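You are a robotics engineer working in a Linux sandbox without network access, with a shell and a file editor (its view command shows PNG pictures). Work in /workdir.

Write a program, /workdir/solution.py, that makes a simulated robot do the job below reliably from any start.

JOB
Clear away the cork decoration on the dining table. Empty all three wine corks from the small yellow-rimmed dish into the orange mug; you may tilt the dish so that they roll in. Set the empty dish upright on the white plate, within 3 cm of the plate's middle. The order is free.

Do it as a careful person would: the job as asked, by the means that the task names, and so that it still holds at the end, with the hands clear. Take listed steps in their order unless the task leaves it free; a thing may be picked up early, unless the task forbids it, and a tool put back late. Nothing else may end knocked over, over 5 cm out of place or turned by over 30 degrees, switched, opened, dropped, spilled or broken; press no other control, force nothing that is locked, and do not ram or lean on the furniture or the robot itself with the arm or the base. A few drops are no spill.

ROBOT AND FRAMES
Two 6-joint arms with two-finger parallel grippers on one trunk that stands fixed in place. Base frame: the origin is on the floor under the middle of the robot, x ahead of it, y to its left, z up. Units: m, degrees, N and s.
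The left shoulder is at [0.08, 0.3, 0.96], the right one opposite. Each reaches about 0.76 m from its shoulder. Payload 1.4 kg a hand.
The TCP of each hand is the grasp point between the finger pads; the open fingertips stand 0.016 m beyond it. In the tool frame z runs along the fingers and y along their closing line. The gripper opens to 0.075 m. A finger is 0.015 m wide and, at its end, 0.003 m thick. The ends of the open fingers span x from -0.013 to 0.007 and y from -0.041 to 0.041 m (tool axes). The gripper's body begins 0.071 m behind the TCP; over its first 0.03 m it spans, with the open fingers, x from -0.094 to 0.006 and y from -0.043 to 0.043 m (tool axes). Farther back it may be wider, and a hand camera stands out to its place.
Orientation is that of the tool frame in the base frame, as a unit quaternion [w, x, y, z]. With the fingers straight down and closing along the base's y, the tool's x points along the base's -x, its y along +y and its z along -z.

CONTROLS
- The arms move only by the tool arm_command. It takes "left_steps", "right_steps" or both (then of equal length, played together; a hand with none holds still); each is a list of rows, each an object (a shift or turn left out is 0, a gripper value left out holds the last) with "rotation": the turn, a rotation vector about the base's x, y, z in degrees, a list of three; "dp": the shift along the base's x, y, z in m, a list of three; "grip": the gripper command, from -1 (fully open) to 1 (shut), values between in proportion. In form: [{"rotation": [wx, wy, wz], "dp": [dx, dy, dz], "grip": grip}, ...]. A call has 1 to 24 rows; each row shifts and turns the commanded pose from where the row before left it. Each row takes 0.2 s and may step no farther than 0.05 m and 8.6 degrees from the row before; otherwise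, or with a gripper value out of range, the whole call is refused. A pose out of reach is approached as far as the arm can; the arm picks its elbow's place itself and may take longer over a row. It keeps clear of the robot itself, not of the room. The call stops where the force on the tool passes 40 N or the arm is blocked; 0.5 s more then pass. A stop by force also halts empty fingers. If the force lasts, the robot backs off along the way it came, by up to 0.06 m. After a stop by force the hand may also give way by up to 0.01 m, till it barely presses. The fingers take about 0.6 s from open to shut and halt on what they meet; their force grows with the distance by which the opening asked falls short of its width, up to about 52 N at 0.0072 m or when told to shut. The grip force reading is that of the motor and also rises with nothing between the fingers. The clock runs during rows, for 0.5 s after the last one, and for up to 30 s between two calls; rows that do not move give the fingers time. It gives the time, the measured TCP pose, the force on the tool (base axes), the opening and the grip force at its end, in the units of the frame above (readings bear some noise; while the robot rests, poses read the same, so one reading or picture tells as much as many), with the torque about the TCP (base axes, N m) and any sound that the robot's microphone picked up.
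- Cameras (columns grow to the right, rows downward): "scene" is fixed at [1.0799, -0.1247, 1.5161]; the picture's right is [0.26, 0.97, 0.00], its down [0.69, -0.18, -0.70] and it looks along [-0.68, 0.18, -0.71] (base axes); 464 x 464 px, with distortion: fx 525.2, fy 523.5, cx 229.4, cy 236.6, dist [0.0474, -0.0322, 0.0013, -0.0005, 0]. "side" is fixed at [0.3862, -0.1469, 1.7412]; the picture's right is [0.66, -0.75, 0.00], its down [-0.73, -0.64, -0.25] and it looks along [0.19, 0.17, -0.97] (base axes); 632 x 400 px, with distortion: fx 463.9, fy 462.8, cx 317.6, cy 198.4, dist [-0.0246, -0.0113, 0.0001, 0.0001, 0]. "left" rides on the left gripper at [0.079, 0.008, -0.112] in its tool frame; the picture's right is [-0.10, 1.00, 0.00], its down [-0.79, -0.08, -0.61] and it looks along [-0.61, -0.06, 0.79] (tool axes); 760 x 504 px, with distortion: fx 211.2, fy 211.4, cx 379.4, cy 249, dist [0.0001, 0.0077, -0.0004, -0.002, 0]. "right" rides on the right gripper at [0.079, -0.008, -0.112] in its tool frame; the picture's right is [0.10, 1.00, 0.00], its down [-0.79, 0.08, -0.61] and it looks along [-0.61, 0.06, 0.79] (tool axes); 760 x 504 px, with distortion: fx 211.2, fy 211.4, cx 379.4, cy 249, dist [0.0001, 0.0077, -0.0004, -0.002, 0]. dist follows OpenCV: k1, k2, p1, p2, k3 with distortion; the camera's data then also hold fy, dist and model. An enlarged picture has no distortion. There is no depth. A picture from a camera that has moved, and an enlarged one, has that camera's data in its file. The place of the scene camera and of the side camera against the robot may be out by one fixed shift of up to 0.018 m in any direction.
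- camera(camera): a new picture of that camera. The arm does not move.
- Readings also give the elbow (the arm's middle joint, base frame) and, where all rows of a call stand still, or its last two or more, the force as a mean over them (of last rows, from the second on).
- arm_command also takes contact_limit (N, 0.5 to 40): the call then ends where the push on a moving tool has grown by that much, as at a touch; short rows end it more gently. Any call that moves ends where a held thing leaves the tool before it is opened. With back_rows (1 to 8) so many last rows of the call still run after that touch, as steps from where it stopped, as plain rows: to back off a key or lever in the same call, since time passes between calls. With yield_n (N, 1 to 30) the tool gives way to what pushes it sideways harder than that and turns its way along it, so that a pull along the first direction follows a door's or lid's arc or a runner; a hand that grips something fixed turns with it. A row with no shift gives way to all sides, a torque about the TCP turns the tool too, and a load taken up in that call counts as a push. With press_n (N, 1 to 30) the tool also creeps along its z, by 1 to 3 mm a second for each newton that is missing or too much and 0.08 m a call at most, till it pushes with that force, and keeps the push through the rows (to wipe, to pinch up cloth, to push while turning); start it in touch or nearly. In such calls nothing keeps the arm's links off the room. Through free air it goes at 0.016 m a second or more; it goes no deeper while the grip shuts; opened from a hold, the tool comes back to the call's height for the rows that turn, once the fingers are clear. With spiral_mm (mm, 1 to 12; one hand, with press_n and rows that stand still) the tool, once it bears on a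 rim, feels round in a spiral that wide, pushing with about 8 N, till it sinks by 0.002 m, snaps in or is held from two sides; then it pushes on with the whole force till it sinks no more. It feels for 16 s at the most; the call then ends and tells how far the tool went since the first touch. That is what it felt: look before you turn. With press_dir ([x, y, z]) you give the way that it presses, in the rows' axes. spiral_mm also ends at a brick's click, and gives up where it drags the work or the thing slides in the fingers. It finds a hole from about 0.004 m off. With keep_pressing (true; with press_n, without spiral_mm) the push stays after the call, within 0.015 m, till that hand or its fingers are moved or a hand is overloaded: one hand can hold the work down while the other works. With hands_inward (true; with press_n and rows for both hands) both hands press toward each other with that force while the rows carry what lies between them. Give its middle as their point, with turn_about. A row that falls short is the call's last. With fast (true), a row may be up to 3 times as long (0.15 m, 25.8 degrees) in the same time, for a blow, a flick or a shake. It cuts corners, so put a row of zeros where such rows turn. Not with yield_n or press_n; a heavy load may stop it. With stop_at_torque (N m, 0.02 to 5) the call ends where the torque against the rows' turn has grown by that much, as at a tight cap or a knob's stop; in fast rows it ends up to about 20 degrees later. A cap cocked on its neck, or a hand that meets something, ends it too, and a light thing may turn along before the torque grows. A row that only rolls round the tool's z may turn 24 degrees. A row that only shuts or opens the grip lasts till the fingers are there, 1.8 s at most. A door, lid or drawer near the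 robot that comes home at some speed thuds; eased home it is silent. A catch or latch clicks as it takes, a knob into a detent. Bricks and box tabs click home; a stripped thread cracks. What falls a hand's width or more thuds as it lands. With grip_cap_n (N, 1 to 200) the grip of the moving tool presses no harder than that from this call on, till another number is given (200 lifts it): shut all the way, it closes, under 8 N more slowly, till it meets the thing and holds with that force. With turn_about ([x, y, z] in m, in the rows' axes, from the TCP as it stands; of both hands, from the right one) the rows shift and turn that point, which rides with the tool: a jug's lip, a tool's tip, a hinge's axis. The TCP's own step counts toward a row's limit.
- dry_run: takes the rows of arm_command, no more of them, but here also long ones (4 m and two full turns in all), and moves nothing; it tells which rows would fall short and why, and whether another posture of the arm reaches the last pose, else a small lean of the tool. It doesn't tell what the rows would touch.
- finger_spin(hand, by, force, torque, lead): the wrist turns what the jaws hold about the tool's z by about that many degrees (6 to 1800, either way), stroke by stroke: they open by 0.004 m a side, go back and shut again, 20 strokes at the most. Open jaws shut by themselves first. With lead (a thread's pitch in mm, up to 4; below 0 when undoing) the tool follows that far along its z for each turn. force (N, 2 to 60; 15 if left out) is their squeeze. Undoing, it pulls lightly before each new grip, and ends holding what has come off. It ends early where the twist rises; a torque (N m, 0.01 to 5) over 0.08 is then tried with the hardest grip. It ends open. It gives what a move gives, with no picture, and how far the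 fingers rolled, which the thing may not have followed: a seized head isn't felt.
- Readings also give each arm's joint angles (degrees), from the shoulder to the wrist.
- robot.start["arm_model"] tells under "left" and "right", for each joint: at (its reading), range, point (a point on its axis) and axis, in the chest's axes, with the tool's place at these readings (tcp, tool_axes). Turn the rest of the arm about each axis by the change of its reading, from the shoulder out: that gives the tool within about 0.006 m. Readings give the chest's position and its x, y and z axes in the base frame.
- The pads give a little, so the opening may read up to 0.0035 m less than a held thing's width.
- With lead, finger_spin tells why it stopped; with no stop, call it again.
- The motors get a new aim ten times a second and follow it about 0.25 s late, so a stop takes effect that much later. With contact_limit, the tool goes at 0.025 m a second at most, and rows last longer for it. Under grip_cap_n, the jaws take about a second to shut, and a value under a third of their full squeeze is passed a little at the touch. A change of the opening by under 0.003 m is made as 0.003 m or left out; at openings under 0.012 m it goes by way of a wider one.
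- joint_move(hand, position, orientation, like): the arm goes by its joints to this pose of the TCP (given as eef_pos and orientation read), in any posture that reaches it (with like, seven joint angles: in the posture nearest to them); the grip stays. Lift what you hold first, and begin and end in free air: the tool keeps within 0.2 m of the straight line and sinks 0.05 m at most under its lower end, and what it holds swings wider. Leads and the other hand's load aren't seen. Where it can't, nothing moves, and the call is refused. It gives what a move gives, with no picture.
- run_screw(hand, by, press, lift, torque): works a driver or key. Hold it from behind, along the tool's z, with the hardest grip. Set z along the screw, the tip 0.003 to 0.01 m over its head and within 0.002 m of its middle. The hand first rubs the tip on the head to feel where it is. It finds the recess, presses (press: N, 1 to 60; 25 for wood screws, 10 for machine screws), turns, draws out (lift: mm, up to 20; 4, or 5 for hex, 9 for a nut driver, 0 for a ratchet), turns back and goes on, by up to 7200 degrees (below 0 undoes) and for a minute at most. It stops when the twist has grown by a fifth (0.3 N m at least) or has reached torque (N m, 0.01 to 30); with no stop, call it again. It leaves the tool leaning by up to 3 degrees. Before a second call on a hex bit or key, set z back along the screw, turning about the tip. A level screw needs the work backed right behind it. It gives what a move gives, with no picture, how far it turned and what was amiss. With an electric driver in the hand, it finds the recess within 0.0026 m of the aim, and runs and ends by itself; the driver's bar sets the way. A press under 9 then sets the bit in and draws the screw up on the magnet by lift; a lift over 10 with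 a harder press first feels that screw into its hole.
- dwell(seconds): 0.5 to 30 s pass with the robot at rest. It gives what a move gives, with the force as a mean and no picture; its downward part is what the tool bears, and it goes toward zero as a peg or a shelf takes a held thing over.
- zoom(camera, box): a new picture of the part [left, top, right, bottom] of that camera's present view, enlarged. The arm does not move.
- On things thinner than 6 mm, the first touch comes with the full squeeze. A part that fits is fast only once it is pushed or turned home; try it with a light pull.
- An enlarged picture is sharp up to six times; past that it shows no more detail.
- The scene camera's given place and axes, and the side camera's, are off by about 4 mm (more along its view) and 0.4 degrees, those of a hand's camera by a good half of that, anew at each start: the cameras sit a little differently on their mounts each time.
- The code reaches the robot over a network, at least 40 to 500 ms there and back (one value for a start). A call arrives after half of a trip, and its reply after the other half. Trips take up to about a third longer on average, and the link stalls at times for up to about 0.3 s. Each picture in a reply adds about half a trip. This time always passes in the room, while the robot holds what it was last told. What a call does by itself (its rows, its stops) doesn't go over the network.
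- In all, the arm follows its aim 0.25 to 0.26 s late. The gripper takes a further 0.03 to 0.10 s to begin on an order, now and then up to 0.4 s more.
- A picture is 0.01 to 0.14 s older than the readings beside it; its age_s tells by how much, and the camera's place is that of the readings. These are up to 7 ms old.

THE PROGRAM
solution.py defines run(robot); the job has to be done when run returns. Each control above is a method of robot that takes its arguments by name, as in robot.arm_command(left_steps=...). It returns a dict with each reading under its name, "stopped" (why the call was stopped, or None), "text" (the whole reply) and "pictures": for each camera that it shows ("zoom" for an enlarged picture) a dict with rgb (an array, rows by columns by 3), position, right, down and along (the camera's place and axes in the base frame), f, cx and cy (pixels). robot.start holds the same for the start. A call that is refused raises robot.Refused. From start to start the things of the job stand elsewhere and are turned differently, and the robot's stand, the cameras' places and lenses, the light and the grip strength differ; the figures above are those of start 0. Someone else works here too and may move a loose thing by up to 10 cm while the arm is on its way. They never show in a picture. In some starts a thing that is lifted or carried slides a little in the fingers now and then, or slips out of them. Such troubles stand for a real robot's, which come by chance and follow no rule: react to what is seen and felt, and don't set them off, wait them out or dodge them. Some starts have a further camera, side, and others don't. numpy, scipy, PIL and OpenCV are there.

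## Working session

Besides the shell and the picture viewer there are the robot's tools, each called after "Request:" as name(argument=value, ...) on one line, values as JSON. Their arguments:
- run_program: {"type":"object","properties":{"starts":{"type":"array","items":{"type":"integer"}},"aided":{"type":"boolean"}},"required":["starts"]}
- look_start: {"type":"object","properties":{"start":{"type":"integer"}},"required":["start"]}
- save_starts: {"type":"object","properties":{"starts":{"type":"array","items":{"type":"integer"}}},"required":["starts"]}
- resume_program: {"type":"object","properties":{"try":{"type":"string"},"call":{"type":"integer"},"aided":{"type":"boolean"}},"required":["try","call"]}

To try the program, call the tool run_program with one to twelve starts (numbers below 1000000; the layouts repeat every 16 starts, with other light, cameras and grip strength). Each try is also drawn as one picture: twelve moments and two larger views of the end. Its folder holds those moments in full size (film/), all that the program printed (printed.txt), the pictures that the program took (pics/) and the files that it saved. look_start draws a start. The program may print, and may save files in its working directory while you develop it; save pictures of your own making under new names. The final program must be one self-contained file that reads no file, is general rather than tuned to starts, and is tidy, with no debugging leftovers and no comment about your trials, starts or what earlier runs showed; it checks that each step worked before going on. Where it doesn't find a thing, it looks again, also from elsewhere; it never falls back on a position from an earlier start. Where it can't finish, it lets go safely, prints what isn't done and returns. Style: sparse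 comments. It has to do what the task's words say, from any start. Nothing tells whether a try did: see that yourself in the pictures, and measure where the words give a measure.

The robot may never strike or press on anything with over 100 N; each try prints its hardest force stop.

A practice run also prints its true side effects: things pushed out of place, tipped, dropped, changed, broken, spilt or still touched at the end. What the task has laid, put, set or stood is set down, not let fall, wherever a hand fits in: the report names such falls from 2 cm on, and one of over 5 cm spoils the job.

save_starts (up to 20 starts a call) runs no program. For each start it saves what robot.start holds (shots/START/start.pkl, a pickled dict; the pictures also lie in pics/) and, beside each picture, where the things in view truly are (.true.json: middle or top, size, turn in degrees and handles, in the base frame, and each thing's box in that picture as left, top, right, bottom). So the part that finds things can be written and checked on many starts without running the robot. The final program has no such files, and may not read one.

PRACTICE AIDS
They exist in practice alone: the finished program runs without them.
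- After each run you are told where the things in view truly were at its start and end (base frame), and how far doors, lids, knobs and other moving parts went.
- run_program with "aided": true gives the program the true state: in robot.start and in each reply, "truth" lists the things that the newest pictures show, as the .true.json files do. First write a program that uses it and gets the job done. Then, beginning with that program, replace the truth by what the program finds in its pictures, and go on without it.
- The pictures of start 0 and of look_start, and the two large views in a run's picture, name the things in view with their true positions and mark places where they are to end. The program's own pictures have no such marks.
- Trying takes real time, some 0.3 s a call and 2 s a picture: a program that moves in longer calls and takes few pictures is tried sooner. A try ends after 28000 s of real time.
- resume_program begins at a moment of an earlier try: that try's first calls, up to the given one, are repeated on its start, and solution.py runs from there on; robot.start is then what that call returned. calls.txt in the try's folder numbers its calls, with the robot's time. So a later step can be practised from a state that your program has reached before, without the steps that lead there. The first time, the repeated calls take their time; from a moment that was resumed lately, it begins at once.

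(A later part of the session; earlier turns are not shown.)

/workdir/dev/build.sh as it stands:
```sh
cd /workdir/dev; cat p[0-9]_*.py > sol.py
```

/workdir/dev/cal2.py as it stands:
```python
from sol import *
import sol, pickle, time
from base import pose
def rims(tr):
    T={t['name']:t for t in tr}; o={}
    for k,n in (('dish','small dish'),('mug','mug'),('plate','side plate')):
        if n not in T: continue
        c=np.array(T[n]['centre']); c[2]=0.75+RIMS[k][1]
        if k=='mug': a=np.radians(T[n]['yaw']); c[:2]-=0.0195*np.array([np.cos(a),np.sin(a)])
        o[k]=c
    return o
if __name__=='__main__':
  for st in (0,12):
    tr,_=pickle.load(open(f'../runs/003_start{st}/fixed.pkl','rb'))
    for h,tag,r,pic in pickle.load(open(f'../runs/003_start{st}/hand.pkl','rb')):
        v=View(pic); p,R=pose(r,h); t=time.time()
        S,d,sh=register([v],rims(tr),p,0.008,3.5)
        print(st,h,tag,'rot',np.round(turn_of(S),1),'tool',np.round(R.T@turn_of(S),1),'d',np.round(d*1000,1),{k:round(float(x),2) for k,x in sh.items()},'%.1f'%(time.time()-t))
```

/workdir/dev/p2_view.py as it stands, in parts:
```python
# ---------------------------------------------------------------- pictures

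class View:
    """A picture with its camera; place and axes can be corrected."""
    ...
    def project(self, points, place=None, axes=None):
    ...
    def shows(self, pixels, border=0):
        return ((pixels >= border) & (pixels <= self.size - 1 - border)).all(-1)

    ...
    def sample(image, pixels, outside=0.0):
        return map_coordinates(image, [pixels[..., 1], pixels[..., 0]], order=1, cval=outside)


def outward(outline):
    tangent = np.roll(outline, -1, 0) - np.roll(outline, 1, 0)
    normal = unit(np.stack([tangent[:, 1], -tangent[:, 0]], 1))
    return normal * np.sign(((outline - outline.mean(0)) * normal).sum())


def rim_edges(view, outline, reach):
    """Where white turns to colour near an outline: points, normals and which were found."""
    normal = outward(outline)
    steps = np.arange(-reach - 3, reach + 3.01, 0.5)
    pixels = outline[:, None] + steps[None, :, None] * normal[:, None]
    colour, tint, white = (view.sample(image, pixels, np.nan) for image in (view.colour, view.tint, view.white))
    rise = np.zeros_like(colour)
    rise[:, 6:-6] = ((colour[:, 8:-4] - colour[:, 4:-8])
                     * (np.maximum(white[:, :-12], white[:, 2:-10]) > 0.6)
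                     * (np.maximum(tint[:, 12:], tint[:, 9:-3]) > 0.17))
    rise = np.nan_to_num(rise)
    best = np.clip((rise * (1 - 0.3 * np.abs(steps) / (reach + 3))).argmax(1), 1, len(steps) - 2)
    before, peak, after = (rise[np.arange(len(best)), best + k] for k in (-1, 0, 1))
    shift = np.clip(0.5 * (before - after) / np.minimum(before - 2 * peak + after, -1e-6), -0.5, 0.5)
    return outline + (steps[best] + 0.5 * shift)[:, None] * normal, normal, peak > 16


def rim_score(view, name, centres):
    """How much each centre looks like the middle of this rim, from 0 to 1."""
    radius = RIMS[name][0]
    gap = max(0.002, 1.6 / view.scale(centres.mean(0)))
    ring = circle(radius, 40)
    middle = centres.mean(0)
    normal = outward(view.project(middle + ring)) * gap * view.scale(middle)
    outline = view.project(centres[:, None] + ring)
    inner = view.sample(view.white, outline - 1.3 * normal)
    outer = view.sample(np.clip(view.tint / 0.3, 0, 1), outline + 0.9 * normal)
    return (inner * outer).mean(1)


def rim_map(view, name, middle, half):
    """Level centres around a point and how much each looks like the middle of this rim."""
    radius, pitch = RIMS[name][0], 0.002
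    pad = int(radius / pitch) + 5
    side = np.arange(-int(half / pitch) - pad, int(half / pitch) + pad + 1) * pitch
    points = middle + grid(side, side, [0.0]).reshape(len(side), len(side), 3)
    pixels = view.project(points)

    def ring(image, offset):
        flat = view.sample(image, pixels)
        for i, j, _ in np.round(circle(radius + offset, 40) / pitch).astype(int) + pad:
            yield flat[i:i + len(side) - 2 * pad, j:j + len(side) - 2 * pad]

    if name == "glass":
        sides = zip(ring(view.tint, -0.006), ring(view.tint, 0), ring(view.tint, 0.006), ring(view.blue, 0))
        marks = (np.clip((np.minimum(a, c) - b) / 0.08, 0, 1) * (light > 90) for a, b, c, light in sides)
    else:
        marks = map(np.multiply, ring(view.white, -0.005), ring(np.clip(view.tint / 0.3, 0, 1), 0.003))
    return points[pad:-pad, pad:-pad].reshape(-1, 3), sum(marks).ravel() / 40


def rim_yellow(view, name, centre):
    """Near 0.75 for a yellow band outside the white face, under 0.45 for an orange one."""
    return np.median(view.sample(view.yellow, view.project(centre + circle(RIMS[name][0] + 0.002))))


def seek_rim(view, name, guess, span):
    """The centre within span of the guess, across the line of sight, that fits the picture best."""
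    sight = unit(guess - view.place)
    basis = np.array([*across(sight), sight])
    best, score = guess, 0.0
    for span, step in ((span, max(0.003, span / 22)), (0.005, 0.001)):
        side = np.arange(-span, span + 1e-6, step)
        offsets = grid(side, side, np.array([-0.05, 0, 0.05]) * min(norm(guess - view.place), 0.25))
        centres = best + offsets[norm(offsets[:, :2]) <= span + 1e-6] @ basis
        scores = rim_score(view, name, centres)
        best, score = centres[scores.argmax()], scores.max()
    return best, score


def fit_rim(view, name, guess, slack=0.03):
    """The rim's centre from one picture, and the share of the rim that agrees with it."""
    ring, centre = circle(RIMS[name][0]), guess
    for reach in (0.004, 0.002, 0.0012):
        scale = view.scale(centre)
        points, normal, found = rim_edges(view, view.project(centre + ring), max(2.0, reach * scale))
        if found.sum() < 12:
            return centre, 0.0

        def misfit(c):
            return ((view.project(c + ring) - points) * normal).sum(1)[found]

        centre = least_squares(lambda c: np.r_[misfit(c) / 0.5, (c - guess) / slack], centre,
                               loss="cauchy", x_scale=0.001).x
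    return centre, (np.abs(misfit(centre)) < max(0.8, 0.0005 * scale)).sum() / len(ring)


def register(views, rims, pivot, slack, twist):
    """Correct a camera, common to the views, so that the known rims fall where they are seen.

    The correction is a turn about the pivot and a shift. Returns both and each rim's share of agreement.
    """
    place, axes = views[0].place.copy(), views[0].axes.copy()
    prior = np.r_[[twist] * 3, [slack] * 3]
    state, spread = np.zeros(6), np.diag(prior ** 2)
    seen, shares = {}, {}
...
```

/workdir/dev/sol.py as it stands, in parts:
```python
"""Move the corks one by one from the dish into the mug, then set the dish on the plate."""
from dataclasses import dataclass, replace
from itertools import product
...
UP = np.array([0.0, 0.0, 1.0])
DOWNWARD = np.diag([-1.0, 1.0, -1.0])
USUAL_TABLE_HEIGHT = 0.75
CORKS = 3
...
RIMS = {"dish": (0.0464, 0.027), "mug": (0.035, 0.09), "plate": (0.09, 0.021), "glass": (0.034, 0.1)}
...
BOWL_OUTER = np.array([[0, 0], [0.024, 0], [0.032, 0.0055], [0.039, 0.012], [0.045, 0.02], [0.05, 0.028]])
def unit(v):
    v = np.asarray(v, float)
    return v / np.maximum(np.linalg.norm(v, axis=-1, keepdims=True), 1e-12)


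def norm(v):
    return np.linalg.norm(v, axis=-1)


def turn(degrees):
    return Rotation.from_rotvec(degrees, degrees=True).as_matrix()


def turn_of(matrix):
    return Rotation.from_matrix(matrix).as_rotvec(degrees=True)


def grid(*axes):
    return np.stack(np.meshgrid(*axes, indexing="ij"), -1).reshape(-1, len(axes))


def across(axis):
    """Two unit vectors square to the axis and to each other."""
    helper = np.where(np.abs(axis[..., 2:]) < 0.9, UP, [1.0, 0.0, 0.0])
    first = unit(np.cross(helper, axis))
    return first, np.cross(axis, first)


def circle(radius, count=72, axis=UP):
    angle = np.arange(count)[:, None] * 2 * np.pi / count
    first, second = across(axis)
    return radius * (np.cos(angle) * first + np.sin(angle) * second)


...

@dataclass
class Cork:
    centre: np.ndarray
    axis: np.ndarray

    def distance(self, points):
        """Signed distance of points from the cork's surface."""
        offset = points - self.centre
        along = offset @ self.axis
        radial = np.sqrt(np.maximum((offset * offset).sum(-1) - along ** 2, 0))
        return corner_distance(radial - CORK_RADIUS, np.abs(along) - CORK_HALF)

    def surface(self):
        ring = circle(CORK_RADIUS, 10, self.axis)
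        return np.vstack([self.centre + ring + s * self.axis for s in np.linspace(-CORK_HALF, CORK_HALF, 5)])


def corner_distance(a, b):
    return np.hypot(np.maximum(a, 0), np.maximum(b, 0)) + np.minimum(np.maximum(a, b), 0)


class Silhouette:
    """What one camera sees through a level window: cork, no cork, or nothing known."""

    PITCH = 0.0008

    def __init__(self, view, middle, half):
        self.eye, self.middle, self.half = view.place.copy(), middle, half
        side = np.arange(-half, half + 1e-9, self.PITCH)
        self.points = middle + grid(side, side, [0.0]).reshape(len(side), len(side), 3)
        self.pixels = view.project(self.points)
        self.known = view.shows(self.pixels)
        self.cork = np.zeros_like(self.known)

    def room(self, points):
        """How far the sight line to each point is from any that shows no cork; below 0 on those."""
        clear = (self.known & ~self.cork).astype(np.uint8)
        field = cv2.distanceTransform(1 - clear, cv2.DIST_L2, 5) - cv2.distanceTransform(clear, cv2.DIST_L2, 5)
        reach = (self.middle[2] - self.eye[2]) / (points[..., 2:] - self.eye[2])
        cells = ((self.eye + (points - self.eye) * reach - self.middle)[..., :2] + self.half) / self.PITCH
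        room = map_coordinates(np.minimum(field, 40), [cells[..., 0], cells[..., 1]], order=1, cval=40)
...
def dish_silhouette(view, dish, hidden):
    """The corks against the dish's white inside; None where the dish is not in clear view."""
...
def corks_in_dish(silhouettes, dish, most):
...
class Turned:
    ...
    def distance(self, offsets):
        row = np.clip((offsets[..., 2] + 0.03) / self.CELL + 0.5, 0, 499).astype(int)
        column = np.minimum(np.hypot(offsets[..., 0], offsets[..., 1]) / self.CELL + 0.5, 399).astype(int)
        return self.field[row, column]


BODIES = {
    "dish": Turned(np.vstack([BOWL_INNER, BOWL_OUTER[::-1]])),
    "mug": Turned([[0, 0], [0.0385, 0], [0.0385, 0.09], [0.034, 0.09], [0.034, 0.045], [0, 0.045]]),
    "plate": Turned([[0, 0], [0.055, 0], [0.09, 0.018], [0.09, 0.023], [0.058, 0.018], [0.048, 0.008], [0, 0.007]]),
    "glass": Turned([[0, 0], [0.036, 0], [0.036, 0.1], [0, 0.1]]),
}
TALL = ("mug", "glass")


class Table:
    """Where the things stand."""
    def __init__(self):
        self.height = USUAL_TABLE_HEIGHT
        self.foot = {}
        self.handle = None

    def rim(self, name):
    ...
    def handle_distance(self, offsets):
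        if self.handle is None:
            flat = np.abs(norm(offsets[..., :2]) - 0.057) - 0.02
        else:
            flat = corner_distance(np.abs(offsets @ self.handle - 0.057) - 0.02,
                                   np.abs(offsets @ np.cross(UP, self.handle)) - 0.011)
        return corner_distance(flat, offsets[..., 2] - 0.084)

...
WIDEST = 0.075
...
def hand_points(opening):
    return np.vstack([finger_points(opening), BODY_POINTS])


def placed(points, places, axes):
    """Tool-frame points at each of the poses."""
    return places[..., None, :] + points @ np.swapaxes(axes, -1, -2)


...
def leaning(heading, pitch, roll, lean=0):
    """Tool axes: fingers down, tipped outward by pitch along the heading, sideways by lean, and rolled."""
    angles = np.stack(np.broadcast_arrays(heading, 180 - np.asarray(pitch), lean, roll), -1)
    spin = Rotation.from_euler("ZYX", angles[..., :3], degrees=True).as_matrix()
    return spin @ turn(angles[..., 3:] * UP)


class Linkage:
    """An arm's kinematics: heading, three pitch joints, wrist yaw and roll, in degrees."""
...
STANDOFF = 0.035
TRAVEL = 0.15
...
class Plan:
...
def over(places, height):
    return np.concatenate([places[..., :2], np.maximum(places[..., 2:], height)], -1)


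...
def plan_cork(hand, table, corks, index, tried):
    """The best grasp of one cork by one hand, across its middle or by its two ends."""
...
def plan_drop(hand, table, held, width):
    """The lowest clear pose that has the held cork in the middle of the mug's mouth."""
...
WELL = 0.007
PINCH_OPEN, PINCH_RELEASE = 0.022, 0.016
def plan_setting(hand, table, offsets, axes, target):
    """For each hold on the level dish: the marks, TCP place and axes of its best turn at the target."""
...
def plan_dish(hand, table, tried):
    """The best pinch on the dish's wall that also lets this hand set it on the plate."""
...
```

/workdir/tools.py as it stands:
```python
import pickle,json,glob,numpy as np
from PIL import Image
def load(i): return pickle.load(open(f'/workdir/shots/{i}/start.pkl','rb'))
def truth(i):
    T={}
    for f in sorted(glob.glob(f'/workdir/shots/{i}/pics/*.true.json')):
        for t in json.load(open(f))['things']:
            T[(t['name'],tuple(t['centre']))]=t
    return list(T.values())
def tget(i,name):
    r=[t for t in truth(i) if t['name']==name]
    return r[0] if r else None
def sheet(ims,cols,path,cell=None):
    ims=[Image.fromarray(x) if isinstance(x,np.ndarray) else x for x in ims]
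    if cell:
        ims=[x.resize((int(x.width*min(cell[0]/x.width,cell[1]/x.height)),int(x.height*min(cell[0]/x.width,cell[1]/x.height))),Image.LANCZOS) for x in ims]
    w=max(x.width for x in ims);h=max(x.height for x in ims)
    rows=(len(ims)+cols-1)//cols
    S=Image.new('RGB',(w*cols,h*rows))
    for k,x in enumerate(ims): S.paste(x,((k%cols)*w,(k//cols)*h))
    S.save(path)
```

```bash
cd /workdir/dev; python - <<'E'
s=open('p2_view.py').read()
a=s.index('def outward'); b=s.index('def rim_edges')
s=s[:a]+'''def outward(outline):
    tangent = np.roll(outline, -1, -2) - np.roll(outline, 1, -2)
    normal = unit(np.stack([tangent[..., 1], -tangent[..., 0]], -1))
    return normal * np.sign(((outline - outline.mean(-2, keepdims=True)) * normal).sum((-2, -1), keepdims=True))


'''+s[b:]
a=s.index('def rim_score'); b=s.index('def rim_map')
s=s[:a]+'''def rim_score(view, rings):
    """How much each ring looks like the end of a white face, from 0 to 1."""
    outline = view.project(rings)
    normal = outward(outline) * max(1.6, 0.002 * view.scale(rings.mean((0, 1))))
    inner = view.sample(view.white, outline - 1.3 * normal)
    outer = view.sample(np.clip(view.tint / 0.3, 0, 1), outline + 0.9 * normal)
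    return (inner * outer).mean(1)


'''+s[b:]
a=s.index('def rim_yellow'); b=s.index('def seek_rim')
s=s[:a]+s[b:]
s=s.replace('scores = rim_score(view, name, centres)','scores = rim_score(view, centres[:, None] + circle(RIMS[name][0], 40))')
a=s.index('def fit_rim'); b=s.index('def register')
s=s[:a]+'''@dataclass
class Rim:
    centre: np.ndarray
    normal: np.ndarray
    share: float = 0.0


def fit_rim(view, name, guess, slack, normal=UP, sway=0.01):
    """A rim's pose from one picture, and the share of it that agrees with the picture."""
    ring, tilts = circle(RIMS[name][0], 72, normal), np.array(across(normal))
    prior, state = np.r_[slack * np.ones(3), sway, sway], np.zeros(5)

    def outline(x):
        return view.project(guess + x[:3] + ring @ turn(x[3:] @ tilts).T)

    def misfit(x):
        return ((outline(x) - points) * normals).sum(1)[found]

    scale = view.scale(guess)
    for reach in (0.004, 0.002, 0.0012):
        points, normals, found = rim_edges(view, outline(state), max(2.0, reach * scale))
        if found.sum() < 12:
            return Rim(guess, normal)
        state = least_squares(lambda x: np.r_[misfit(x) / max(0.5, 0.0003 * scale), x / prior], state,
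                              loss="cauchy", x_scale=prior).x
    share = (np.abs(misfit(state)) < max(0.8, 0.0006 * scale)).sum() / len(ring)
    return Rim(guess + state[:3], turn(state[3:] @ tilts) @ normal, share)


def find_rim(view, name, middle, half):
    """The centre of a thing's rim near a level square, or None."""
    centres, scores = rim_map(view, name, middle, half)
    if name == "glass":
        return centres[scores.argmax()] if scores.max() > 0.6 else None
    while scores.max() > 0.35:
        peak = centres[scores.argmax()]
        scores = np.where(norm(centres - peak) > 0.03, scores, 0)
        rim = fit_rim(view, name, peak, 0.02)
        yellow = np.median(view.sample(view.yellow, view.project(rim.centre + circle(RIMS[name][0] + 0.002))))
        if (rim.share > 0.5 and abs(rim.centre[2] - peak[2]) < 0.035
                and {"dish": yellow > 0.53, "mug": yellow < 0.66, "plate": True}[name]):
            return rim.centre
    return None


def handle_marks(view, foot, directions):
    """For each direction: how well the picture shows the mug's handle there."""
    loop = np.array([[0.052, 0.072], [0.063, 0.067], [0.07, 0.055], [0.07, 0.042], [0.062, 0.028]])
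    points = foot + loop[:, :1] * directions[:, None] + loop[:, 1:] * UP
    sight = unit(points - view.place)
    line = points + np.linspace(-0.12, 0.12, 41)[:, None, None, None] * sight
    pixels = view.project(points)
    free = (BODIES["mug"].distance(line - foot).min(0) > 0.003) & view.shows(pixels)
    if not free.any():
        return np.zeros(len(directions))
    tint = view.sample(view.tint, pixels)
    orange = np.clip((tint - np.median(tint[free])) / 0.12, 0, 1) * (view.sample(view.yellow, pixels) < 0.62)
    return ((orange - 0.4) * free).mean(1)


'''+s[b:]
a=s.index('def register')
s=s[:a]+'''def register(view, rims, pivot, slack, twist):
    """Correct a view's camera so that the known rims fall where they are seen.

    The correction is a turn about the pivot and a shift. Returns both and each rim's share of agreement.
    """
    place, axes = view.place, view.axes
    prior = np.r_[[twist] * 3, [slack] * 3]
    state, spread = np.zeros(6), np.diag(prior ** 2)
    seen, shares = {}, {}

    def pose(x):
        spin = turn(x[:3])
        return pivot + x[3:] + spin @ (place - pivot), spin @ axes

    def misfits(x):
        camera = pose(x)
        return [((view.project(ring, *camera) - points) * normal).sum(1) / noise
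                for ring, points, normal, noise in seen.values()]

    for name, centre in rims.items():
        ring = centre + circle(RIMS[name][0])
        if view.shows(view.project(ring)).mean() < 0.4 or unit(place - centre)[2] < 0.2:
            continue
        lever = np.c_[np.radians(np.cross(np.eye(3), centre - pivot).T), np.eye(3)]
        span = 0.004 + 2.6 * np.sqrt(np.linalg.eigvalsh(lever @ spread @ lever.T).max())
        apparent, score = seek_rim(view, name, centre, span)
        if score < 0.25:
            continue
        outline = view.project(ring - centre + apparent)
        trial, scale = state, view.scale(centre)
        noise = max(0.5, 0.0004 * scale)
        for attempt, reach in enumerate((0.004, 0.003, 0.0015)):
            points, normal, found = rim_edges(view, outline, max(2.0, reach * scale))
            seen[name] = ring[found], points[found], normal[found], noise
            for loss in ("soft_l1", "cauchy")[min(attempt, 1):]:
                fit = least_squares(lambda x: np.r_[np.concatenate(misfits(x)), x / prior], trial,
                                    loss=loss, x_scale=prior)
                trial = fit.x
            outline = view.project(ring, *pose(trial))
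        agree = {key: (np.abs(m) < 1.6).sum() / len(ring) for key, m in zip(seen, misfits(trial))}
        if (agree[name] < 0.36 or np.abs(trial / prior).max() > 3.5
                or any(agree[key] < 0.8 * shares[key] for key in shares)):
            del seen[name]
            continue
        state, shares = trial, agree
        spread = np.linalg.inv(fit.jac.T @ fit.jac / 9 + np.diag(prior ** -2.0))
        view.place, view.axes = pose(state)
    return turn(state[:3]), state[3:], shares


'''
open('p2_view.py','w').write(s)
E
sh build.sh; cat > t_map.py <<'E'
from cal2 import *
import sys; sys.path.insert(0,'..')
from tools import *
D=circle(1,36)
for i in list(range(16))+list(range(100,120)):
    st=load(i); R=rims(truth(i)); R['glass']=np.array(tget(i,'tumbler')['centre'])+0.05*UP
    out=[]; M=[]
    for c in ('scene','side','right','left'):
        v=View(st['pictures'][c])
        if c in('scene','side'):
          for n in RIMS:
            f=find_rim(v,n,np.array([0.6,0.05,0.75+RIMS[n][1]]),0.42)
            if f is None or norm(f-R[n])>0.035: out.append((c,n,None if f is None else (f-R[n]).round(3)))
        _,_,sh=register(v,{k:R[k] for k in('dish','plate','mug')},v.place,0.012,0.5 if c in('scene','side') else 3.5)
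        M.append(handle_marks(v,R['mug']-0.09*UP,D)*(len(sh)>1)); out.append(len(sh))
    y=tget(i,'mug')['yaw']; e=lambda m:int((np.degrees(np.arctan2(*D[m.argmax()][1::-1]))-y+180)%360-180)
    print('%3d'%i,*out,'handle',e(M[0]),e(M[0]+M[2]+M[3]),e(sum(M)))
E
time python t_map.py | paste - - 
```

```text
  0 3 3 2 2 handle -4 -4 -4	  1 3 3 3 2 handle -6 -6 4
  2 2 3 3 1 handle -113 -113 -3	  3 3 2 2 2 handle -3 -3 -3
  4 3 3 1 3 handle 3 3 3	  5 3 2 2 3 handle 3 3 3
  6 2 3 3 3 handle -9 1 1	  7 3 3 1 3 handle -5 -5 -5
  8 3 ('side', 'glass', None) 3 3 2 handle -6 -6 3	  9 3 3 1 2 handle -4 136 -4
 10 3 3 2 1 handle -6 134 -6	 11 3 3 2 2 handle 4 114 134
 12 3 3 3 2 handle 1 1 1	 13 3 3 1 2 handle -4 -4 -4
 14 3 ('side', 'glass', None) 3 3 3 handle 1 -9 1	 15 3 3 2 2 handle -5 5 5
100 3 3 2 3 handle -6 -6 -6	101 3 ('side', 'glass', None) 3 2 3 handle 3 3 3
102 3 3 1 3 handle 1 1 1	103 3 3 1 3 handle -5 -5 -5
104 3 ('side', 'glass', None) 3 3 3 handle 3 3 3	105 3 3 1 2 handle -4 136 -4
106 3 3 2 2 handle -6 124 124	107 3 3 1 2 handle 4 4 4
108 3 ('side', 'glass', None) 3 2 2 handle 1 1 1	109 3 3 2 2 handle -4 -4 -4
110 3 3 3 2 handle 1 -9 1	111 3 2 2 1 handle -5 -5 -5
112 3 3 3 2 handle -4 -84 -4	113 3 3 3 2 handle 4 4 4
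114 3 3 3 2 handle -153 -153 -153	115 2 3 1 2 handle -133 -133 7
116 3 2 2 3 handle 3 3 3	117 3 ('side', 'glass', None) 2 2 3 handle 3 3 3
118 3 3 2 2 handle 1 161 1	119 3 3 1 3 handle 5 -45 -5
real	0m36.265s
user	0m33.395s
sys	0m1.618s
```

```bash
cd /workdir/dev; cat > t_h.py <<'E'
from cal2 import *
import sys; sys.path.insert(0,'..')
from tools import *
ims=[]
for i,c in ((6,'scene'),(5,'scene'),(9,'scene'),(14,'scene'),(114,'scene'),(106,'scene'),(11,'right'),(106,'right')):
    st=load(i); R=rims(truth(i)); v=View(st['pictures'][c])
    register(v,{k:R[k] for k in('mug','dish','plate')},v.place,0.012,0.5 if c=='scene' else 3.5)
    a=np.radians(tget(i,'mug')['yaw']); d=np.array([np.cos(a),np.sin(a),0])
    g=grid(np.arange(0.1,-0.005,-0.0004),np.arange(0,0.1,0.0004)); P=(R['mug']-0.09*UP+g[:,1:]*d+g[:,:1]*UP).reshape(-1,250,3); u=v.project(P).astype(np.float32)
    im=cv2.remap(np.uint8(st['pictures'][c]['rgb']),u[...,0],u[...,1],cv2.INTER_CUBIC)
    for r,z in [[0.052, 0.072], [0.063, 0.067], [0.07, 0.055], [0.07, 0.042], [0.062, 0.028]]: cv2.circle(im,(int(r/0.0004),int((0.1-z)/0.0004)),2,(0,0,255),-1)
    ims.append(im)
sheet(ims,4,'../pics/a.png')
E
python t_h.py
```

```text
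(no output)
```

View /workdir/pics/a.png

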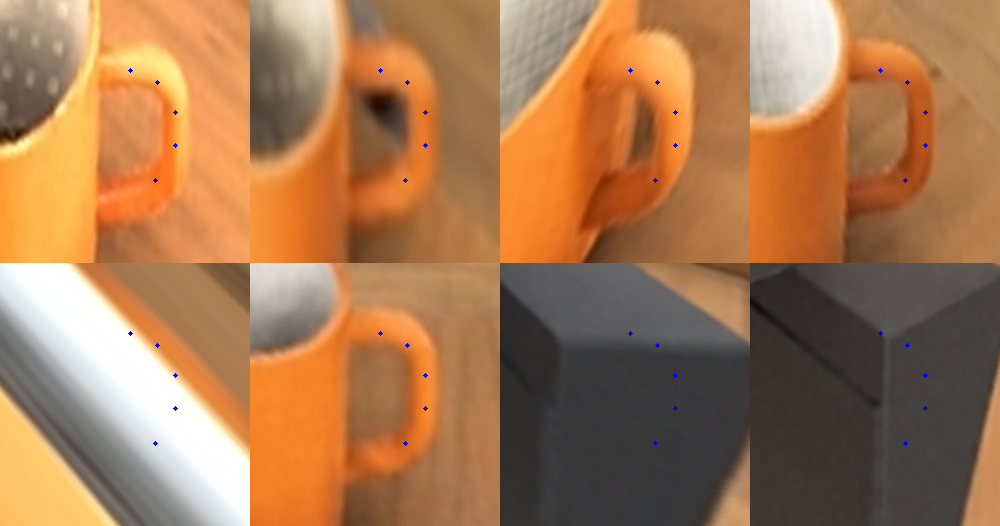

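```bash
cd /workdir/dev; python - <<'E'
s=open('p2_view.py').read()
s=s.replace("np.array([[0.052, 0.072], [0.063, 0.067], [0.07, 0.055], [0.07, 0.042], [0.062, 0.028]])","np.array([[0.053, 0.076], [0.066, 0.072], [0.07, 0.058], [0.07, 0.04], [0.066, 0.026], [0.053, 0.022]])")
s=s.replace('''    if not free.any():
        return np.zeros(len(directions))
    tint = view.sample(view.tint, pixels)
''','''    tint = view.sample(view.tint, pixels)
    free &= (tint > 0.12) | (view.sample(view.blue, pixels) > 140)
    if not free.any():
        return np.zeros(len(directions))
''').replace("(orange - 0.4) * free","(orange - 0.5) * free").replace('''def handle_marks(view, foot, directions):
    """For each direction: how well the picture shows the mug's handle there."""''','''def handle_marks(view, foot, directions):
    """For each direction: above 0 if the picture shows the mug's handle there, below 0 if it shows none."""''')
open('p2_view.py','w').write(s)
s=open('t_map.py').read()
s=s.replace("e=lambda m:int((np.degrees(np.arctan2(*D[m.argmax()][1::-1]))-y+180)%360-180)","A=abs((np.degrees(np.arctan2(D[:,1],D[:,0]))-y+180)%360-180); e=lambda m:'%d/%d'%(A[m>=m.max()-0.25].min(),(m>=m.max()-0.25).sum())").replace("if c in('scene','side'):\n          for","if 0:\n          for")
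open('t_map.py','w').write(s)
E
sh build.sh; python t_map.py | paste - - -
```

```text
  0 3 3 2 2 handle 4/1 4/1 4/2	  1 3 3 3 2 handle 4/2 4/2 4/1	  2 2 3 3 1 handle 3/12 3/3 3/1
  3 3 2 2 2 handle 3/2 3/1 3/1	  4 3 3 1 3 handle 3/2 3/2 3/1	  5 3 2 2 3 handle 3/1 3/1 3/1
  6 2 3 3 3 handle 9/1 1/2 1/1	  7 3 3 1 3 handle 5/3 5/2 5/2	  8 3 3 3 2 handle 3/8 3/2 3/1
  9 3 3 1 2 handle 4/1 4/1 4/1	 10 3 3 2 1 handle 4/2 4/2 4/2	 11 3 3 2 2 handle 4/7 4/7 4/1
 12 3 3 3 2 handle 1/1 1/1 1/1	 13 3 3 1 2 handle 4/2 4/2 4/2	 14 3 3 3 3 handle 1/1 1/1 1/1
 15 3 3 2 2 handle 5/3 5/2 5/2	100 3 3 2 3 handle 3/23 3/2 3/2	101 3 3 2 3 handle 3/1 3/1 3/1
102 3 3 1 3 handle 1/2 1/1 1/1	103 3 3 1 3 handle 5/2 5/2 5/1	104 3 3 3 3 handle 3/2 3/2 3/2
105 3 3 1 2 handle 4/2 4/2 4/2	106 3 3 2 2 handle 4/2 4/2 4/2	107 3 3 1 2 handle 4/2 4/2 4/2
108 3 3 2 2 handle 1/2 1/1 1/1	109 3 3 2 2 handle 4/2 4/2 4/2	110 3 3 3 2 handle 1/2 1/1 1/1
111 3 2 2 1 handle 5/2 5/2 5/2	112 3 3 3 2 handle 4/14 4/11 4/1	113 3 3 3 2 handle 4/2 4/2 4/1
114 3 3 3 2 handle 3/10 3/4 3/1	115 2 3 1 2 handle 3/35 3/24 7/6	116 3 2 2 3 handle 3/12 3/2 3/2
117 3 2 2 3 handle 3/2 3/1 3/1	118 3 3 2 2 handle 1/2 1/2 1/1	119 3 3 1 3 handle 5/2 5/1 5/2
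```

```bash
cd /workdir/dev; python - <<'E'
s=open('p4_plan.py').read()
s=s.replace("        self.handle = None\n","        self.handles = BEARINGS\n")
s=s.replace('TALL = ("mug", "glass")\n','TALL = ("mug", "glass")\nBEARINGS = circle(1, 36)\n')
a=s.index("        if self.handle is None:"); b=s.index("        return corner_distance(flat, offsets")
s=s[:a]+'''        along = (offsets @ self.handles.T).max(-1)
        aside = np.sqrt(np.maximum(norm(offsets[..., :2]) ** 2 - along ** 2, 0))
        flat = corner_distance(np.abs(along - 0.057) - 0.02, aside - 0.012)
'''+s[b:]
s=s.replace("offsets[..., 2] - 0.084)","offsets[..., 2] - 0.083)")
s+='''

def plan_carry(hand, table, offset, axes, start, setting):
    """The lowest clear way for the level dish from its foot's place to over the setting: TCP places and axes."""
    share = np.linspace(0, 1, 13)[:, None]
    spins = turn(share * turn_of(setting.axes @ axes.T))
    end = setting.place - spins[-1] @ offset
    aside = unit(np.cross(UP, end - start))
    body = np.vstack([circle(radius, 12) + z * UP for radius, z in BOWL_OUTER[1::2]])
    best, most = None, -np.inf
    for height, bow in product((0.038, 0.07, 0.125), (0, 0.03, -0.03, 0.06, -0.06, 0.1, -0.1)):
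        feet = start + share * (end - start) + bow * np.sin(np.pi * share) * aside
        feet[:, 2] = table.height + height
        places, turned = feet + spins @ offset, spins @ axes
        points = np.concatenate([placed(hand_points(0.004), places, turned), feet[:, None] + body], 1)
        gaps = table.distance(points, TALL).min(1)
        score = -400 * max(min(0.022, gaps[0], gaps[-1]) - gaps.min(), 0) - 60 * height - 5 * abs(bow)
        score -= max(5 - hand.margin(places, turned).min(), 0)
        if score > most:
            best, most = list(zip(places, turned)), score
    return best


'''
open('p4_plan.py','w').write(s)
s=open('p1_head.py').read()
s=s.replace("from dataclasses import dataclass, replace","from dataclasses import dataclass").replace("DOWNWARD = np.diag([-1.0, 1.0, -1.0])\n","")
s+='''def tipping(axis, onto):
    """The smallest turn that takes one unit vector to another."""
    normal = np.cross(axis, onto)
    return turn(unit(normal) * np.degrees(np.arctan2(norm(normal), axis @ onto)))


''' if 'def tipping' not in s else ''
a=s.index('# ---------------------------------------------------------------- pictures') if '---- pictures' in s else None
print(a); open('p1_head.py','w').write(s)
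E
tail -c 400 p1_head.py; head -3 p2_view.py
cat > p5_hand.py <<'E'
# ---------------------------------------------------------------- cameras and hands

class Setback(Exception):
    """A step did not go as planned; the job looks again and goes on from what it sees."""


class Camera:
    """A camera and the correction that brings its pictures into line with the table."""

    FIRST, LATER = (0.012, 0.5), (0.004, 0.3)

    def __init__(self, robot, name):
        self.robot, self.name = robot, name
        self.pivot = np.array(robot.start["pictures"][name]["position"], float)
        self.spin, self.shift = np.eye(3), np.zeros(3)
        self.doubt = self.FIRST

    def corrected(self, picture):
        view = View(picture)
        view.place = self.pivot + self.shift + self.spin @ (view.place - self.pivot)
        view.axes = self.spin @ view.axes
        return view

    def look(self):
        return self.corrected(self.robot.camera(camera=self.name)["pictures"][self.name])

    def closeup(self, view, centre, radius):
        """An enlarged picture of a level disc; the view itself if the disc is hardly in it."""
        outline = view.project(centre + circle(radius + 0.012))
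        if view.shows(outline).mean() < 0.5:
            return view
        low, high = np.maximum(outline.min(0), 0), np.minimum(outline.max(0), view.size)
        box = [int(value) for value in (*low, *high)]
        return self.corrected(self.robot.zoom(camera=self.name, box=box)["pictures"]["zoom"])

    def register(self, view, rims):
        spin, shift, shares = register(view, rims, self.pivot + self.shift, *self.doubt)
        self.spin, self.shift = spin @ self.spin, self.shift + shift
        if len(shares) > 1:
            self.doubt = self.LATER
        log("register", self.name, turn_of(self.spin), self.shift * 1000, shares)  #D
        return shares


class Hand(Camera):
    """An arm. Its camera's correction also turns the pose that it reads into its true pose."""

    FIRST, LATER = (0.012, 3.5), (0.006, 1.8)

    def __init__(self, robot, name, table):
        super().__init__(robot, name)
        self.table = table
        self.linkage = Linkage(robot.start["arm_model"][name], np.array(robot.start["chest position"]))
        self.note(robot.start)

    def note(self, reply):
        w, x, y, z = reply[f"{self.name}_orientation"]
        self.read_axes = Rotation.from_quat([x, y, z, w]).as_matrix()
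        self.pivot = np.array(reply[f"{self.name}_eef_pos"], float)
        self.width = reply[f"{self.name}_grip_width"]

    @property
    def place(self):
        return self.pivot + self.shift

    @property
    def axes(self):
        return self.spin @ self.read_axes

    def joints(self):
        return self.linkage.joints(self.pivot, self.read_axes)

    def margin(self, places, axes):
        return self.linkage.margin(places - self.shift, self.spin.T @ axes)

    def command(self, rows, **options):
        for first in range(0, len(rows), 24):
            reply = self.robot.arm_command(**{f"{self.name}_steps": rows[first:first + 24]}, **options)
            self.note(reply)
            if reply["stopped"]:
                raise Setback(f"{self.name} hand: {reply['stopped']}")

    def go(self, *poses, stride=0.025):
        """Move through TCP poses in rows no longer than the stride."""
        rows, place, axes = [], self.place, self.axes
        for next_place, next_axes in poses:
            shift, spin = next_place - place, turn_of(next_axes @ axes.T) @ self.spin
            count = int(np.ceil(max(norm(shift) / stride, norm(spin) / (280 * stride), 1)))
            rows += [{"dp": (shift / count).tolist(), "rotation": (spin / count).tolist()}] * count
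            place, axes = next_place, next_axes
        self.command(rows)
        log("  go", self.name, self.place, "off", (self.place - place) * 1000, turn_of(self.axes @ axes.T))  #D

    def settle(self, place, axes, stride=0.015, within=0.0012, moves=5):
        """Move to a pose and make up for what the soft joints leave undone."""
        for _ in range(moves):
            if norm(place - self.place) < within and norm(turn_of(axes @ self.axes.T)) < 1500 * within:
                break
            self.go((place, axes), stride=stride)

    def rise(self):
        if self.place[2] < self.table.height + TRAVEL - 0.01:
            self.settle(over(self.place, self.table.height + TRAVEL), self.axes, 0.025, 0.009, 2)

    def travel(self, place, axes):
        """Go over the things, by the joints, to above a pose."""
        self.rise()
        height = self.table.height + TRAVEL
        start, end = self.joints(), self.linkage.joints(over(place, height) - self.shift, self.spin.T @ axes)
        count = int(max(np.abs(end - start).max() / 5, norm(over(place, height) - self.place) / 0.02)) + 1
        places, turned = self.linkage.pose(np.linspace(start, end, count + 1)[1:])
        self.go(*zip(over(places + self.shift, height), self.spin @ turned), stride=0.03)

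    def park(self):
        """Wait high and near the shoulder, with the camera on the table."""
        heading = -10 * np.sign(self.linkage.base[1])
        place = self.linkage.base + turn(heading * UP) @ [0.3, 0, 0]
        place[2] = self.table.height + 0.25
        if norm(place - self.pivot) > 0.025:
            self.travel(place + self.shift, self.spin @ leaning(heading, 20, 0))

    def open(self, opening):
        self.command([{"grip": float(np.clip(1 - 2 * opening / WIDEST, -1, 1))}])

    def shut(self, force):
        self.command([{"grip": 1.0}, {}, {}, {}], grip_cap_n=force)


E
cat > p6_job.py <<'E'
# ---------------------------------------------------------------- the job

WORKSPACE = np.array([0.6, 0.05, 0.0]), 0.42
CORK_GRIP, DISH_GRIP = 20, 45


def onto_level(eye, point, height):
    return eye + (point - eye) * (height - eye[2]) / (point[2] - eye[2])


class Job:
    def __init__(self, robot):
        self.table = Table()
        self.fixed = [Camera(robot, name) for name in ("scene", "side") if name in robot.start["pictures"]]
        self.hands = [Hand(robot, name, self.table) for name in ("right", "left")]
        self.views = {}
        self.tried = []
        self.delivered = 0

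    def landmarks(self, *names):
        return self.table.rims(*dict.fromkeys(names + ("dish", "plate", "mug")))

    def sight(self, view, name):
        """A rim's centre: near where it was, or else anywhere."""
        middle, half = WORKSPACE
        areas = [(self.table.rim(name), 0.14)] if name in self.table.foot else []
        for middle, half in areas + [(middle + (self.table.height + RIMS[name][1]) * UP, half)]:
            centre = find_rim(view, name, middle, half)
            if centre is not None:
                return centre
        return None

    def measure_height(self):
        """The table's height, from the apparent size of a rim."""
        for camera in self.fixed:
            view = camera.look()
            for name in ("plate", "dish", "mug"):
                centre = self.sight(view, name)
                if centre is not None:
                    rim = fit_rim(camera.closeup(view, centre, RIMS[name][0]), name, centre, 0.02)
                    self.table.height = rim.centre[2] - RIMS[name][1]
                    log("height", self.table.height, name, rim.share)  #D
                    return

    def locate(self, camera, view, name):
        centre, table = self.sight(view, name), self.table
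        if centre is None:
            return False
        level = table.height + RIMS[name][1]
        centre = onto_level(view.place, centre, level)
        if name in table.foot and norm(centre - table.rim(name)) < 0.005:
            return True
        if name != "glass":
            rim = fit_rim(camera.closeup(view, centre, RIMS[name][0]), name, centre, 0.005)
            centre = onto_level(view.place, rim.centre, level)
        table.foot[name] = centre - RIMS[name][1] * UP
        log("locate", camera.name, name, table.foot[name])  #D
        return True

    def observe(self):
        """Find the things anew with every camera."""
        self.views = {camera: camera.look() for camera in self.fixed + self.hands}
        found, trusted = [], []
        for camera, view in self.views.items():
            if camera.register(view, self.table.rims(*(name for name in found if name != "glass"))) or not found:
                trusted.append(view)
                found += [name for name in RIMS if name not in found and self.locate(camera, view, name)]
        if "mug" in found:
            marks = sum(handle_marks(view, self.table.foot["mug"], BEARINGS) for view in trusted)
            self.table.handles = BEARINGS[marks > marks.max() - 0.25]
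        log("observe", found, len(self.table.handles))  #D
        return found

    def survey(self):
        for hand in self.hands:
            hand.park()
        return self.observe()

    def check_unmoved(self, *names):
        for camera in self.fixed:
            view = camera.look()
            for name, known in self.table.rims(*names).items():
                centre = find_rim(view, name, known, 0.13)
                if centre is not None and norm(onto_level(view.place, centre, known[2]) - known) > 0.009:
                    raise Setback(f"the {name} has moved")

    def align(self, hand, name, rims):
        """Correct the hand's pose by its camera, exactly so at one rim; None if that rim is not seen."""
        view = hand.look()
        if name not in hand.register(view, rims):
            return None
        rim = fit_rim(view, name, rims[name], 0.004)
        hand.shift += rims[name] - rim.centre
        view.place = view.place + rims[name] - rim.centre
        log("align", name, (rims[name] - rim.centre) * 1000, rim.share)  #D
        return view

    def dish_corks(self):
        dish, silhouettes = self.table.rim("dish"), []
        for camera, view in self.views.items():
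            close = camera.closeup(view, dish, RIMS["dish"][0])
            rim = fit_rim(close, "dish", seek_rim(close, "dish", dish, 0.008)[0], 0.01)
            close.place = close.place + dish - rim.centre
            seen = dish_silhouette(close, dish, self.table.hidden) if rim.share > 0.36 else None
            silhouettes += [seen] if seen else []
            log("  dish view", camera.name, (dish - rim.centre) * 1000, rim.share, bool(seen))  #D
        corks, misfit = corks_in_dish(silhouettes, dish, CORKS)
        log("corks", misfit, [(c.centre, c.axis) for c in corks])  #D
        return corks

    def reach(self, plan, name):
        """Bring the open fingers around what the plan aims at."""
        hand = plan.hand
        hand.open(plan.opening)
        hand.travel(plan.back(STANDOFF), plan.axes)
        self.align(hand, name, self.landmarks(name))
        self.check_unmoved(*RIMS)
        hand.settle(over(plan.back(STANDOFF), self.table.height + TRAVEL), plan.axes, within=0.003)
        hand.settle(plan.back(STANDOFF), plan.axes, within=0.003)
        self.check_unmoved(*RIMS)
        if self.align(hand, name, self.landmarks(name)) is None:
            raise Setback(f"the {name} is not where it was")
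        hand.settle(plan.back(0.026), plan.axes)
        for back in (0.016, 0.007):
            hand.go((plan.back(back), plan.axes), stride=0.006)
        hand.settle(plan.place, plan.axes, 0.006, moves=2)

    def move_cork(self, corks):
        options = []
        for hand, index in product(self.hands, range(len(corks))):
            plan = plan_cork(hand, self.table, corks, index, self.tried)
            if plan:
                cork, width = plan.aim
                held = Cork((cork.centre - plan.place) @ plan.axes, cork.axis @ plan.axes)
                drop = plan_drop(hand, self.table, held, width)
                options += [(plan.score + drop.score, plan, held)] if drop else []
        if not options:
            raise Setback("no cork can be reached")
        _, plan, held = max(options, key=lambda option: option[0])
        hand, width = plan.hand, plan.aim[1]
        log("plan", hand.name, plan.score, plan.place, plan.opening, hand.linkage.joints(plan.place, plan.axes))  #D
        self.reach(plan, "dish")
        self.tried.append(plan)
        hand.shut(CORK_GRIP)
        log("shut", hand.width)  #D
        if not width - 0.006 < hand.width < width + 0.005:
            hand.open(plan.opening)
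            hand.go((plan.back(STANDOFF), plan.axes), stride=0.01)
            raise Setback("the fingers missed the cork")
        hand.rise()
        self.drop_cork(hand, held, width)

    def drop_cork(self, hand, held, width):
        plan = plan_drop(hand, self.table, held, width)
        log("drop", plan.score, plan.place, hand.linkage.joints(plan.place, plan.axes), hand.width)  #D
        hand.travel(plan.place, plan.axes)
        self.align(hand, "mug", self.landmarks("mug"))
        self.check_unmoved("mug", "glass")
        hand.settle(plan.place + 0.035 * UP, plan.axes, within=0.002)
        if self.align(hand, "mug", self.landmarks("mug")) is None:
            raise Setback("the mug is not where it was")
        hand.settle(plan.place, plan.axes, 0.01, 0.002, 3)
        self.align(hand, "mug", self.landmarks("mug"))
        log("release", (hand.place - plan.place) * 1000, hand.width)  #D
        hand.open(plan.opening)
        self.delivered += 1
        hand.rise()

    def held_dish(self, view, hand, hold):
        """The rim of the dish in the hand, in the tool frame, found near an earlier estimate."""
        centre, normal = hand.axes @ hold.centre, hand.axes @ hold.normal
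        steps = np.arange(-30, 31, 3.0)
        spins = turn(grid(steps, steps, steps[::2]))
        ring = centre + circle(RIMS["dish"][0], 40, normal)
        spin = spins[rim_score(view, hand.place + ring @ np.swapaxes(spins, 1, 2)).argmax()]
        rim = fit_rim(view, "dish", hand.place + spin @ centre, 0.005, spin @ normal, 8)
        log("held dish", rim, turn_of(spin), (rim.centre - hand.place - centre) * 1000)  #D
        return Rim((rim.centre - hand.place) @ hand.axes, rim.normal @ hand.axes, rim.share)

    @staticmethod
    def level_hold(hand, hold):
        """The TCP's offset from the dish's foot and the tool axes that have the dish level."""
        axes = tipping(hand.axes @ hold.normal, UP) @ hand.axes
        return RIMS["dish"][1] * UP - axes @ hold.centre, axes

    def move_dish(self):
        table = self.table
        plans = [plan for hand in self.hands for plan in [plan_dish(hand, table, self.tried)] if plan]
        if not plans:
            raise Setback("the dish can't be reached")
        plan = max(plans, key=lambda plan: plan.score)
        hand = plan.hand
        log("plan dish", hand.name, plan.score, plan.place, hand.linkage.joints(plan.place, plan.axes))  #D
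        self.reach(plan, "dish")
        self.tried.append(plan)
        hold = Rim((table.rim("dish") - hand.place) @ hand.axes, UP @ hand.axes)
        hand.shut(DISH_GRIP)
        log("shut", hand.width)  #D
        hand.settle(hand.place + 0.02 * UP, hand.axes, 0.008, 0.004, 2)
        view = hand.look()
        hand.register(view, table.rims("plate", "mug"))
        hold = self.held_dish(view, hand, hold)
        offset, axes = self.level_hold(hand, hold)
        target = table.foot["plate"] + WELL * UP
        scores, places, turned = plan_setting(hand, table, offset[None], axes[None], target)
        setting = Plan(scores[0], hand, places[0], turned[0], PINCH_RELEASE)
        way = plan_carry(hand, table, offset, axes, hand.place - offset, setting)
        log("setting", setting.score, setting.place, hand.linkage.joints(setting.place, setting.axes), way[6][0])  #D
        hand.settle(*way[0], 0.01, 0.003, 3)
        hand.go(*way[1:])
        for height in (0.025, 0.008):
            view = self.align(hand, "plate", table.rims("plate", "mug"))
            hold = self.held_dish(view, hand, hold)
            offset, axes = self.level_hold(hand, hold)
            hand.settle(target + offset + height * UP, axes, 0.008, 0.002, 3)
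        hand.go((target + offset, axes), stride=0.004)
        hand.go((target + offset - 0.003 * UP, axes), stride=0.004)
        self.held_dish(self.align(hand, "plate", table.rims("plate", "mug")), hand, hold)  #D
        hand.open(PINCH_RELEASE)
        hand.go((hand.place - STANDOFF * hand.axes[:, 2], hand.axes), stride=0.008)
        hand.rise()

    def run(self):
        for hand in self.hands:
            hand.park()
        self.measure_height()
        for _ in range(7):
            try:
                self.survey()
                corks = self.dish_corks()
                if corks:
                    self.move_cork(corks)
                else:
                    self.move_dish()
                    break
            except Setback as setback:
                print(setback)
                log("SETBACK", setback)  #D
        for hand in self.hands:
            hand.park()


def run(robot):
    Job(robot).run()
E
cat > wrap.py <<'E'


# ======== development wrapper
import pickle as _pk, time as _tm, traceback as _tb
_LOG = [None]; _STATE = {"clock": 0, "n": 0}
def _fmt(x):
    if isinstance(x, np.ndarray): return "[" + " ".join(_fmt(v) for v in x) + "]"
    if isinstance(x, (float, np.floating)): return "%.1f" % x if abs(x) >= 1.5 else "%.4f" % x if abs(x) < 1 else "%.2f" % x
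    if isinstance(x, dict): return "{" + " ".join("%s:%.2f" % kv for kv in x.items()) + "}"
    if isinstance(x, (list, tuple)): return "(" + " ".join(_fmt(v) for v in x) + ")"
    if isinstance(x, Rim): return "Rim" + _fmt((x.centre, x.normal, x.share))
    return str(x)
def log(*a):
    line = "%d " % _STATE["n"] + " ".join(_fmt(x) for x in a)
    if _LOG[0] is None: print(line)
    else: _LOG[0].write(line + "\n"); _LOG[0].flush()
class _Recorder:
    def __init__(self, robot):
        self.robot, self.Refused = robot, robot.Refused
        self.start = dict(robot.start)
        if NO_SIDE: self.start["pictures"] = {k: v for k, v in robot.start["pictures"].items() if k != "side"}
        self.file = open("record.pkl", "wb"); _pk.dump(self.start, self.file)
    def __getattr__(self, name):
        def call(**k):
            r = getattr(self.robot, name)(**k); _STATE["n"] += 1
            _pk.dump((name, k, r), self.file); self.file.flush()
            if r.get("stopped"): log("STOPPED", r["stopped"])
            if name == "arm_command":
                heard = [l for l in r["text"].split("\n") if "sound" in l.lower() or "hear" in l.lower()]
                if heard: log("HEARD", heard)
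            return r
        return call
_run = run
def run(robot):
    _LOG[0] = open("log.txt", "w"); t = _tm.process_time()
    try: _run(_Recorder(robot))
    except Exception: log(_tb.format_exc()); print(_tb.format_exc()[-600:])
    log("cpu", _tm.process_time() - t)
E
cat > build.sh <<'E'
cd /workdir/dev
cat p[0-9]_*.py > body.py
cat body.py wrap.py > sol.py; echo "NO_SIDE = ${NO_SIDE:-False}" >> sol.py
grep -v '#D$' body.py > final.py
[ "$1" = dev ] && cp sol.py ../solution.py
[ "$1" = final ] && cp final.py ../solution.py
true
E
sh build.sh dev; python -c "import sol"
```

```text
None
radius, count=72, axis=UP):
    angle = np.arange(count)[:, None] * 2 * np.pi / count
    first, second = across(axis)
    return radius * (np.cos(angle) * first + np.sin(angle) * second)


def tipping(axis, onto):
    """The smallest turn that takes one unit vector to another."""
    normal = np.cross(axis, onto)
    return turn(unit(normal) * np.degrees(np.arctan2(norm(normal), axis @ onto)))


# ---------------------------------------------------------------- pictures

class View:
```

Request:
run_program(starts=[0])

```text
start 0: the program ran to its end; ended at 199 s after 187 calls; force stops 0; side effects: small dish is still touched; picture: runs/006_start0/film.png
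truly, at the start (base frame, m): wine cork middle [0.51, 0.025, 0.768], turned 43.0 degrees; mug middle [0.595, -0.195, 0.795], turned -156.0 degrees; wine cork middle [0.533, 0.004, 0.786], turned 53.0 degrees; wine cork middle [0.531, 0.036, 0.772], turned 43.0 degrees; small dish middle [0.516, 0.021, 0.765], turned 45.0 degrees; side plate middle [0.699, 0.166, 0.762], turned 46.0 degrees; spoon middle [0.42, 0.337, 0.752], turned -135.0 degrees; tumbler middle [0.484, 0.223, 0.8], turned 45.0 degrees; dinner plate middle [0.537, 0.453, 0.762], turned 45.0 degrees; fork middle [0.651, 0.566, 0.751], turned -135.0 degrees
truly, at the end (base frame, m): wine cork middle [0.624, -0.186, 0.768], turned 3.0 degrees; mug middle [0.595, -0.195, 0.795], turned -156.0 degrees; wine cork middle [0.6, -0.191, 0.777], turned -43.0 degrees; wine cork middle [0.604, -0.194, 0.809], turned -142.0 degrees; small dish middle [0.261, -0.012, 0.811], turned 49.0 degrees; side plate middle [0.699, 0.166, 0.762], turned 46.0 degrees; tumbler middle [0.484, 0.223, 0.8], turned 45.0 degrees; spoon middle [0.42, 0.337, 0.752], turned -135.0 degrees
truly, parts that move: nutcracker lever turns from 0 (shut) to 60 (open) degrees: 0.1 at the start, 0.1 to 0.1 on the way, 0.1 at the end
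 run
    Job(robot).run()
    ~~~~~~~~~~~~~~^^
  File "solution.py", line 1198, in run
    self.move_dish()
    ~~~~~~~~~~~~~~^^
  File "solution.py", line 1177, in move_dish
    hold = self.held_dish(view, hand, hold)
  File "solution.py", line 1139, in held_dish
    spin = spins[rim_score(view, hand.place + ring @ np.swapaxes(spins, 1, 2)).argmax()]
                 ~~~~~~~~~^^^^^^^^^^^^^^^^^^^^^^^^^^^^^^^^^^^^^^^^^^^^^^^^^^^^
  File "solution.py", line 133, in rim_score
    outline = view.project(rings)
              ^^^^^^^^^^^^
AttributeError: 'NoneType' object has no attribute 'project'
```

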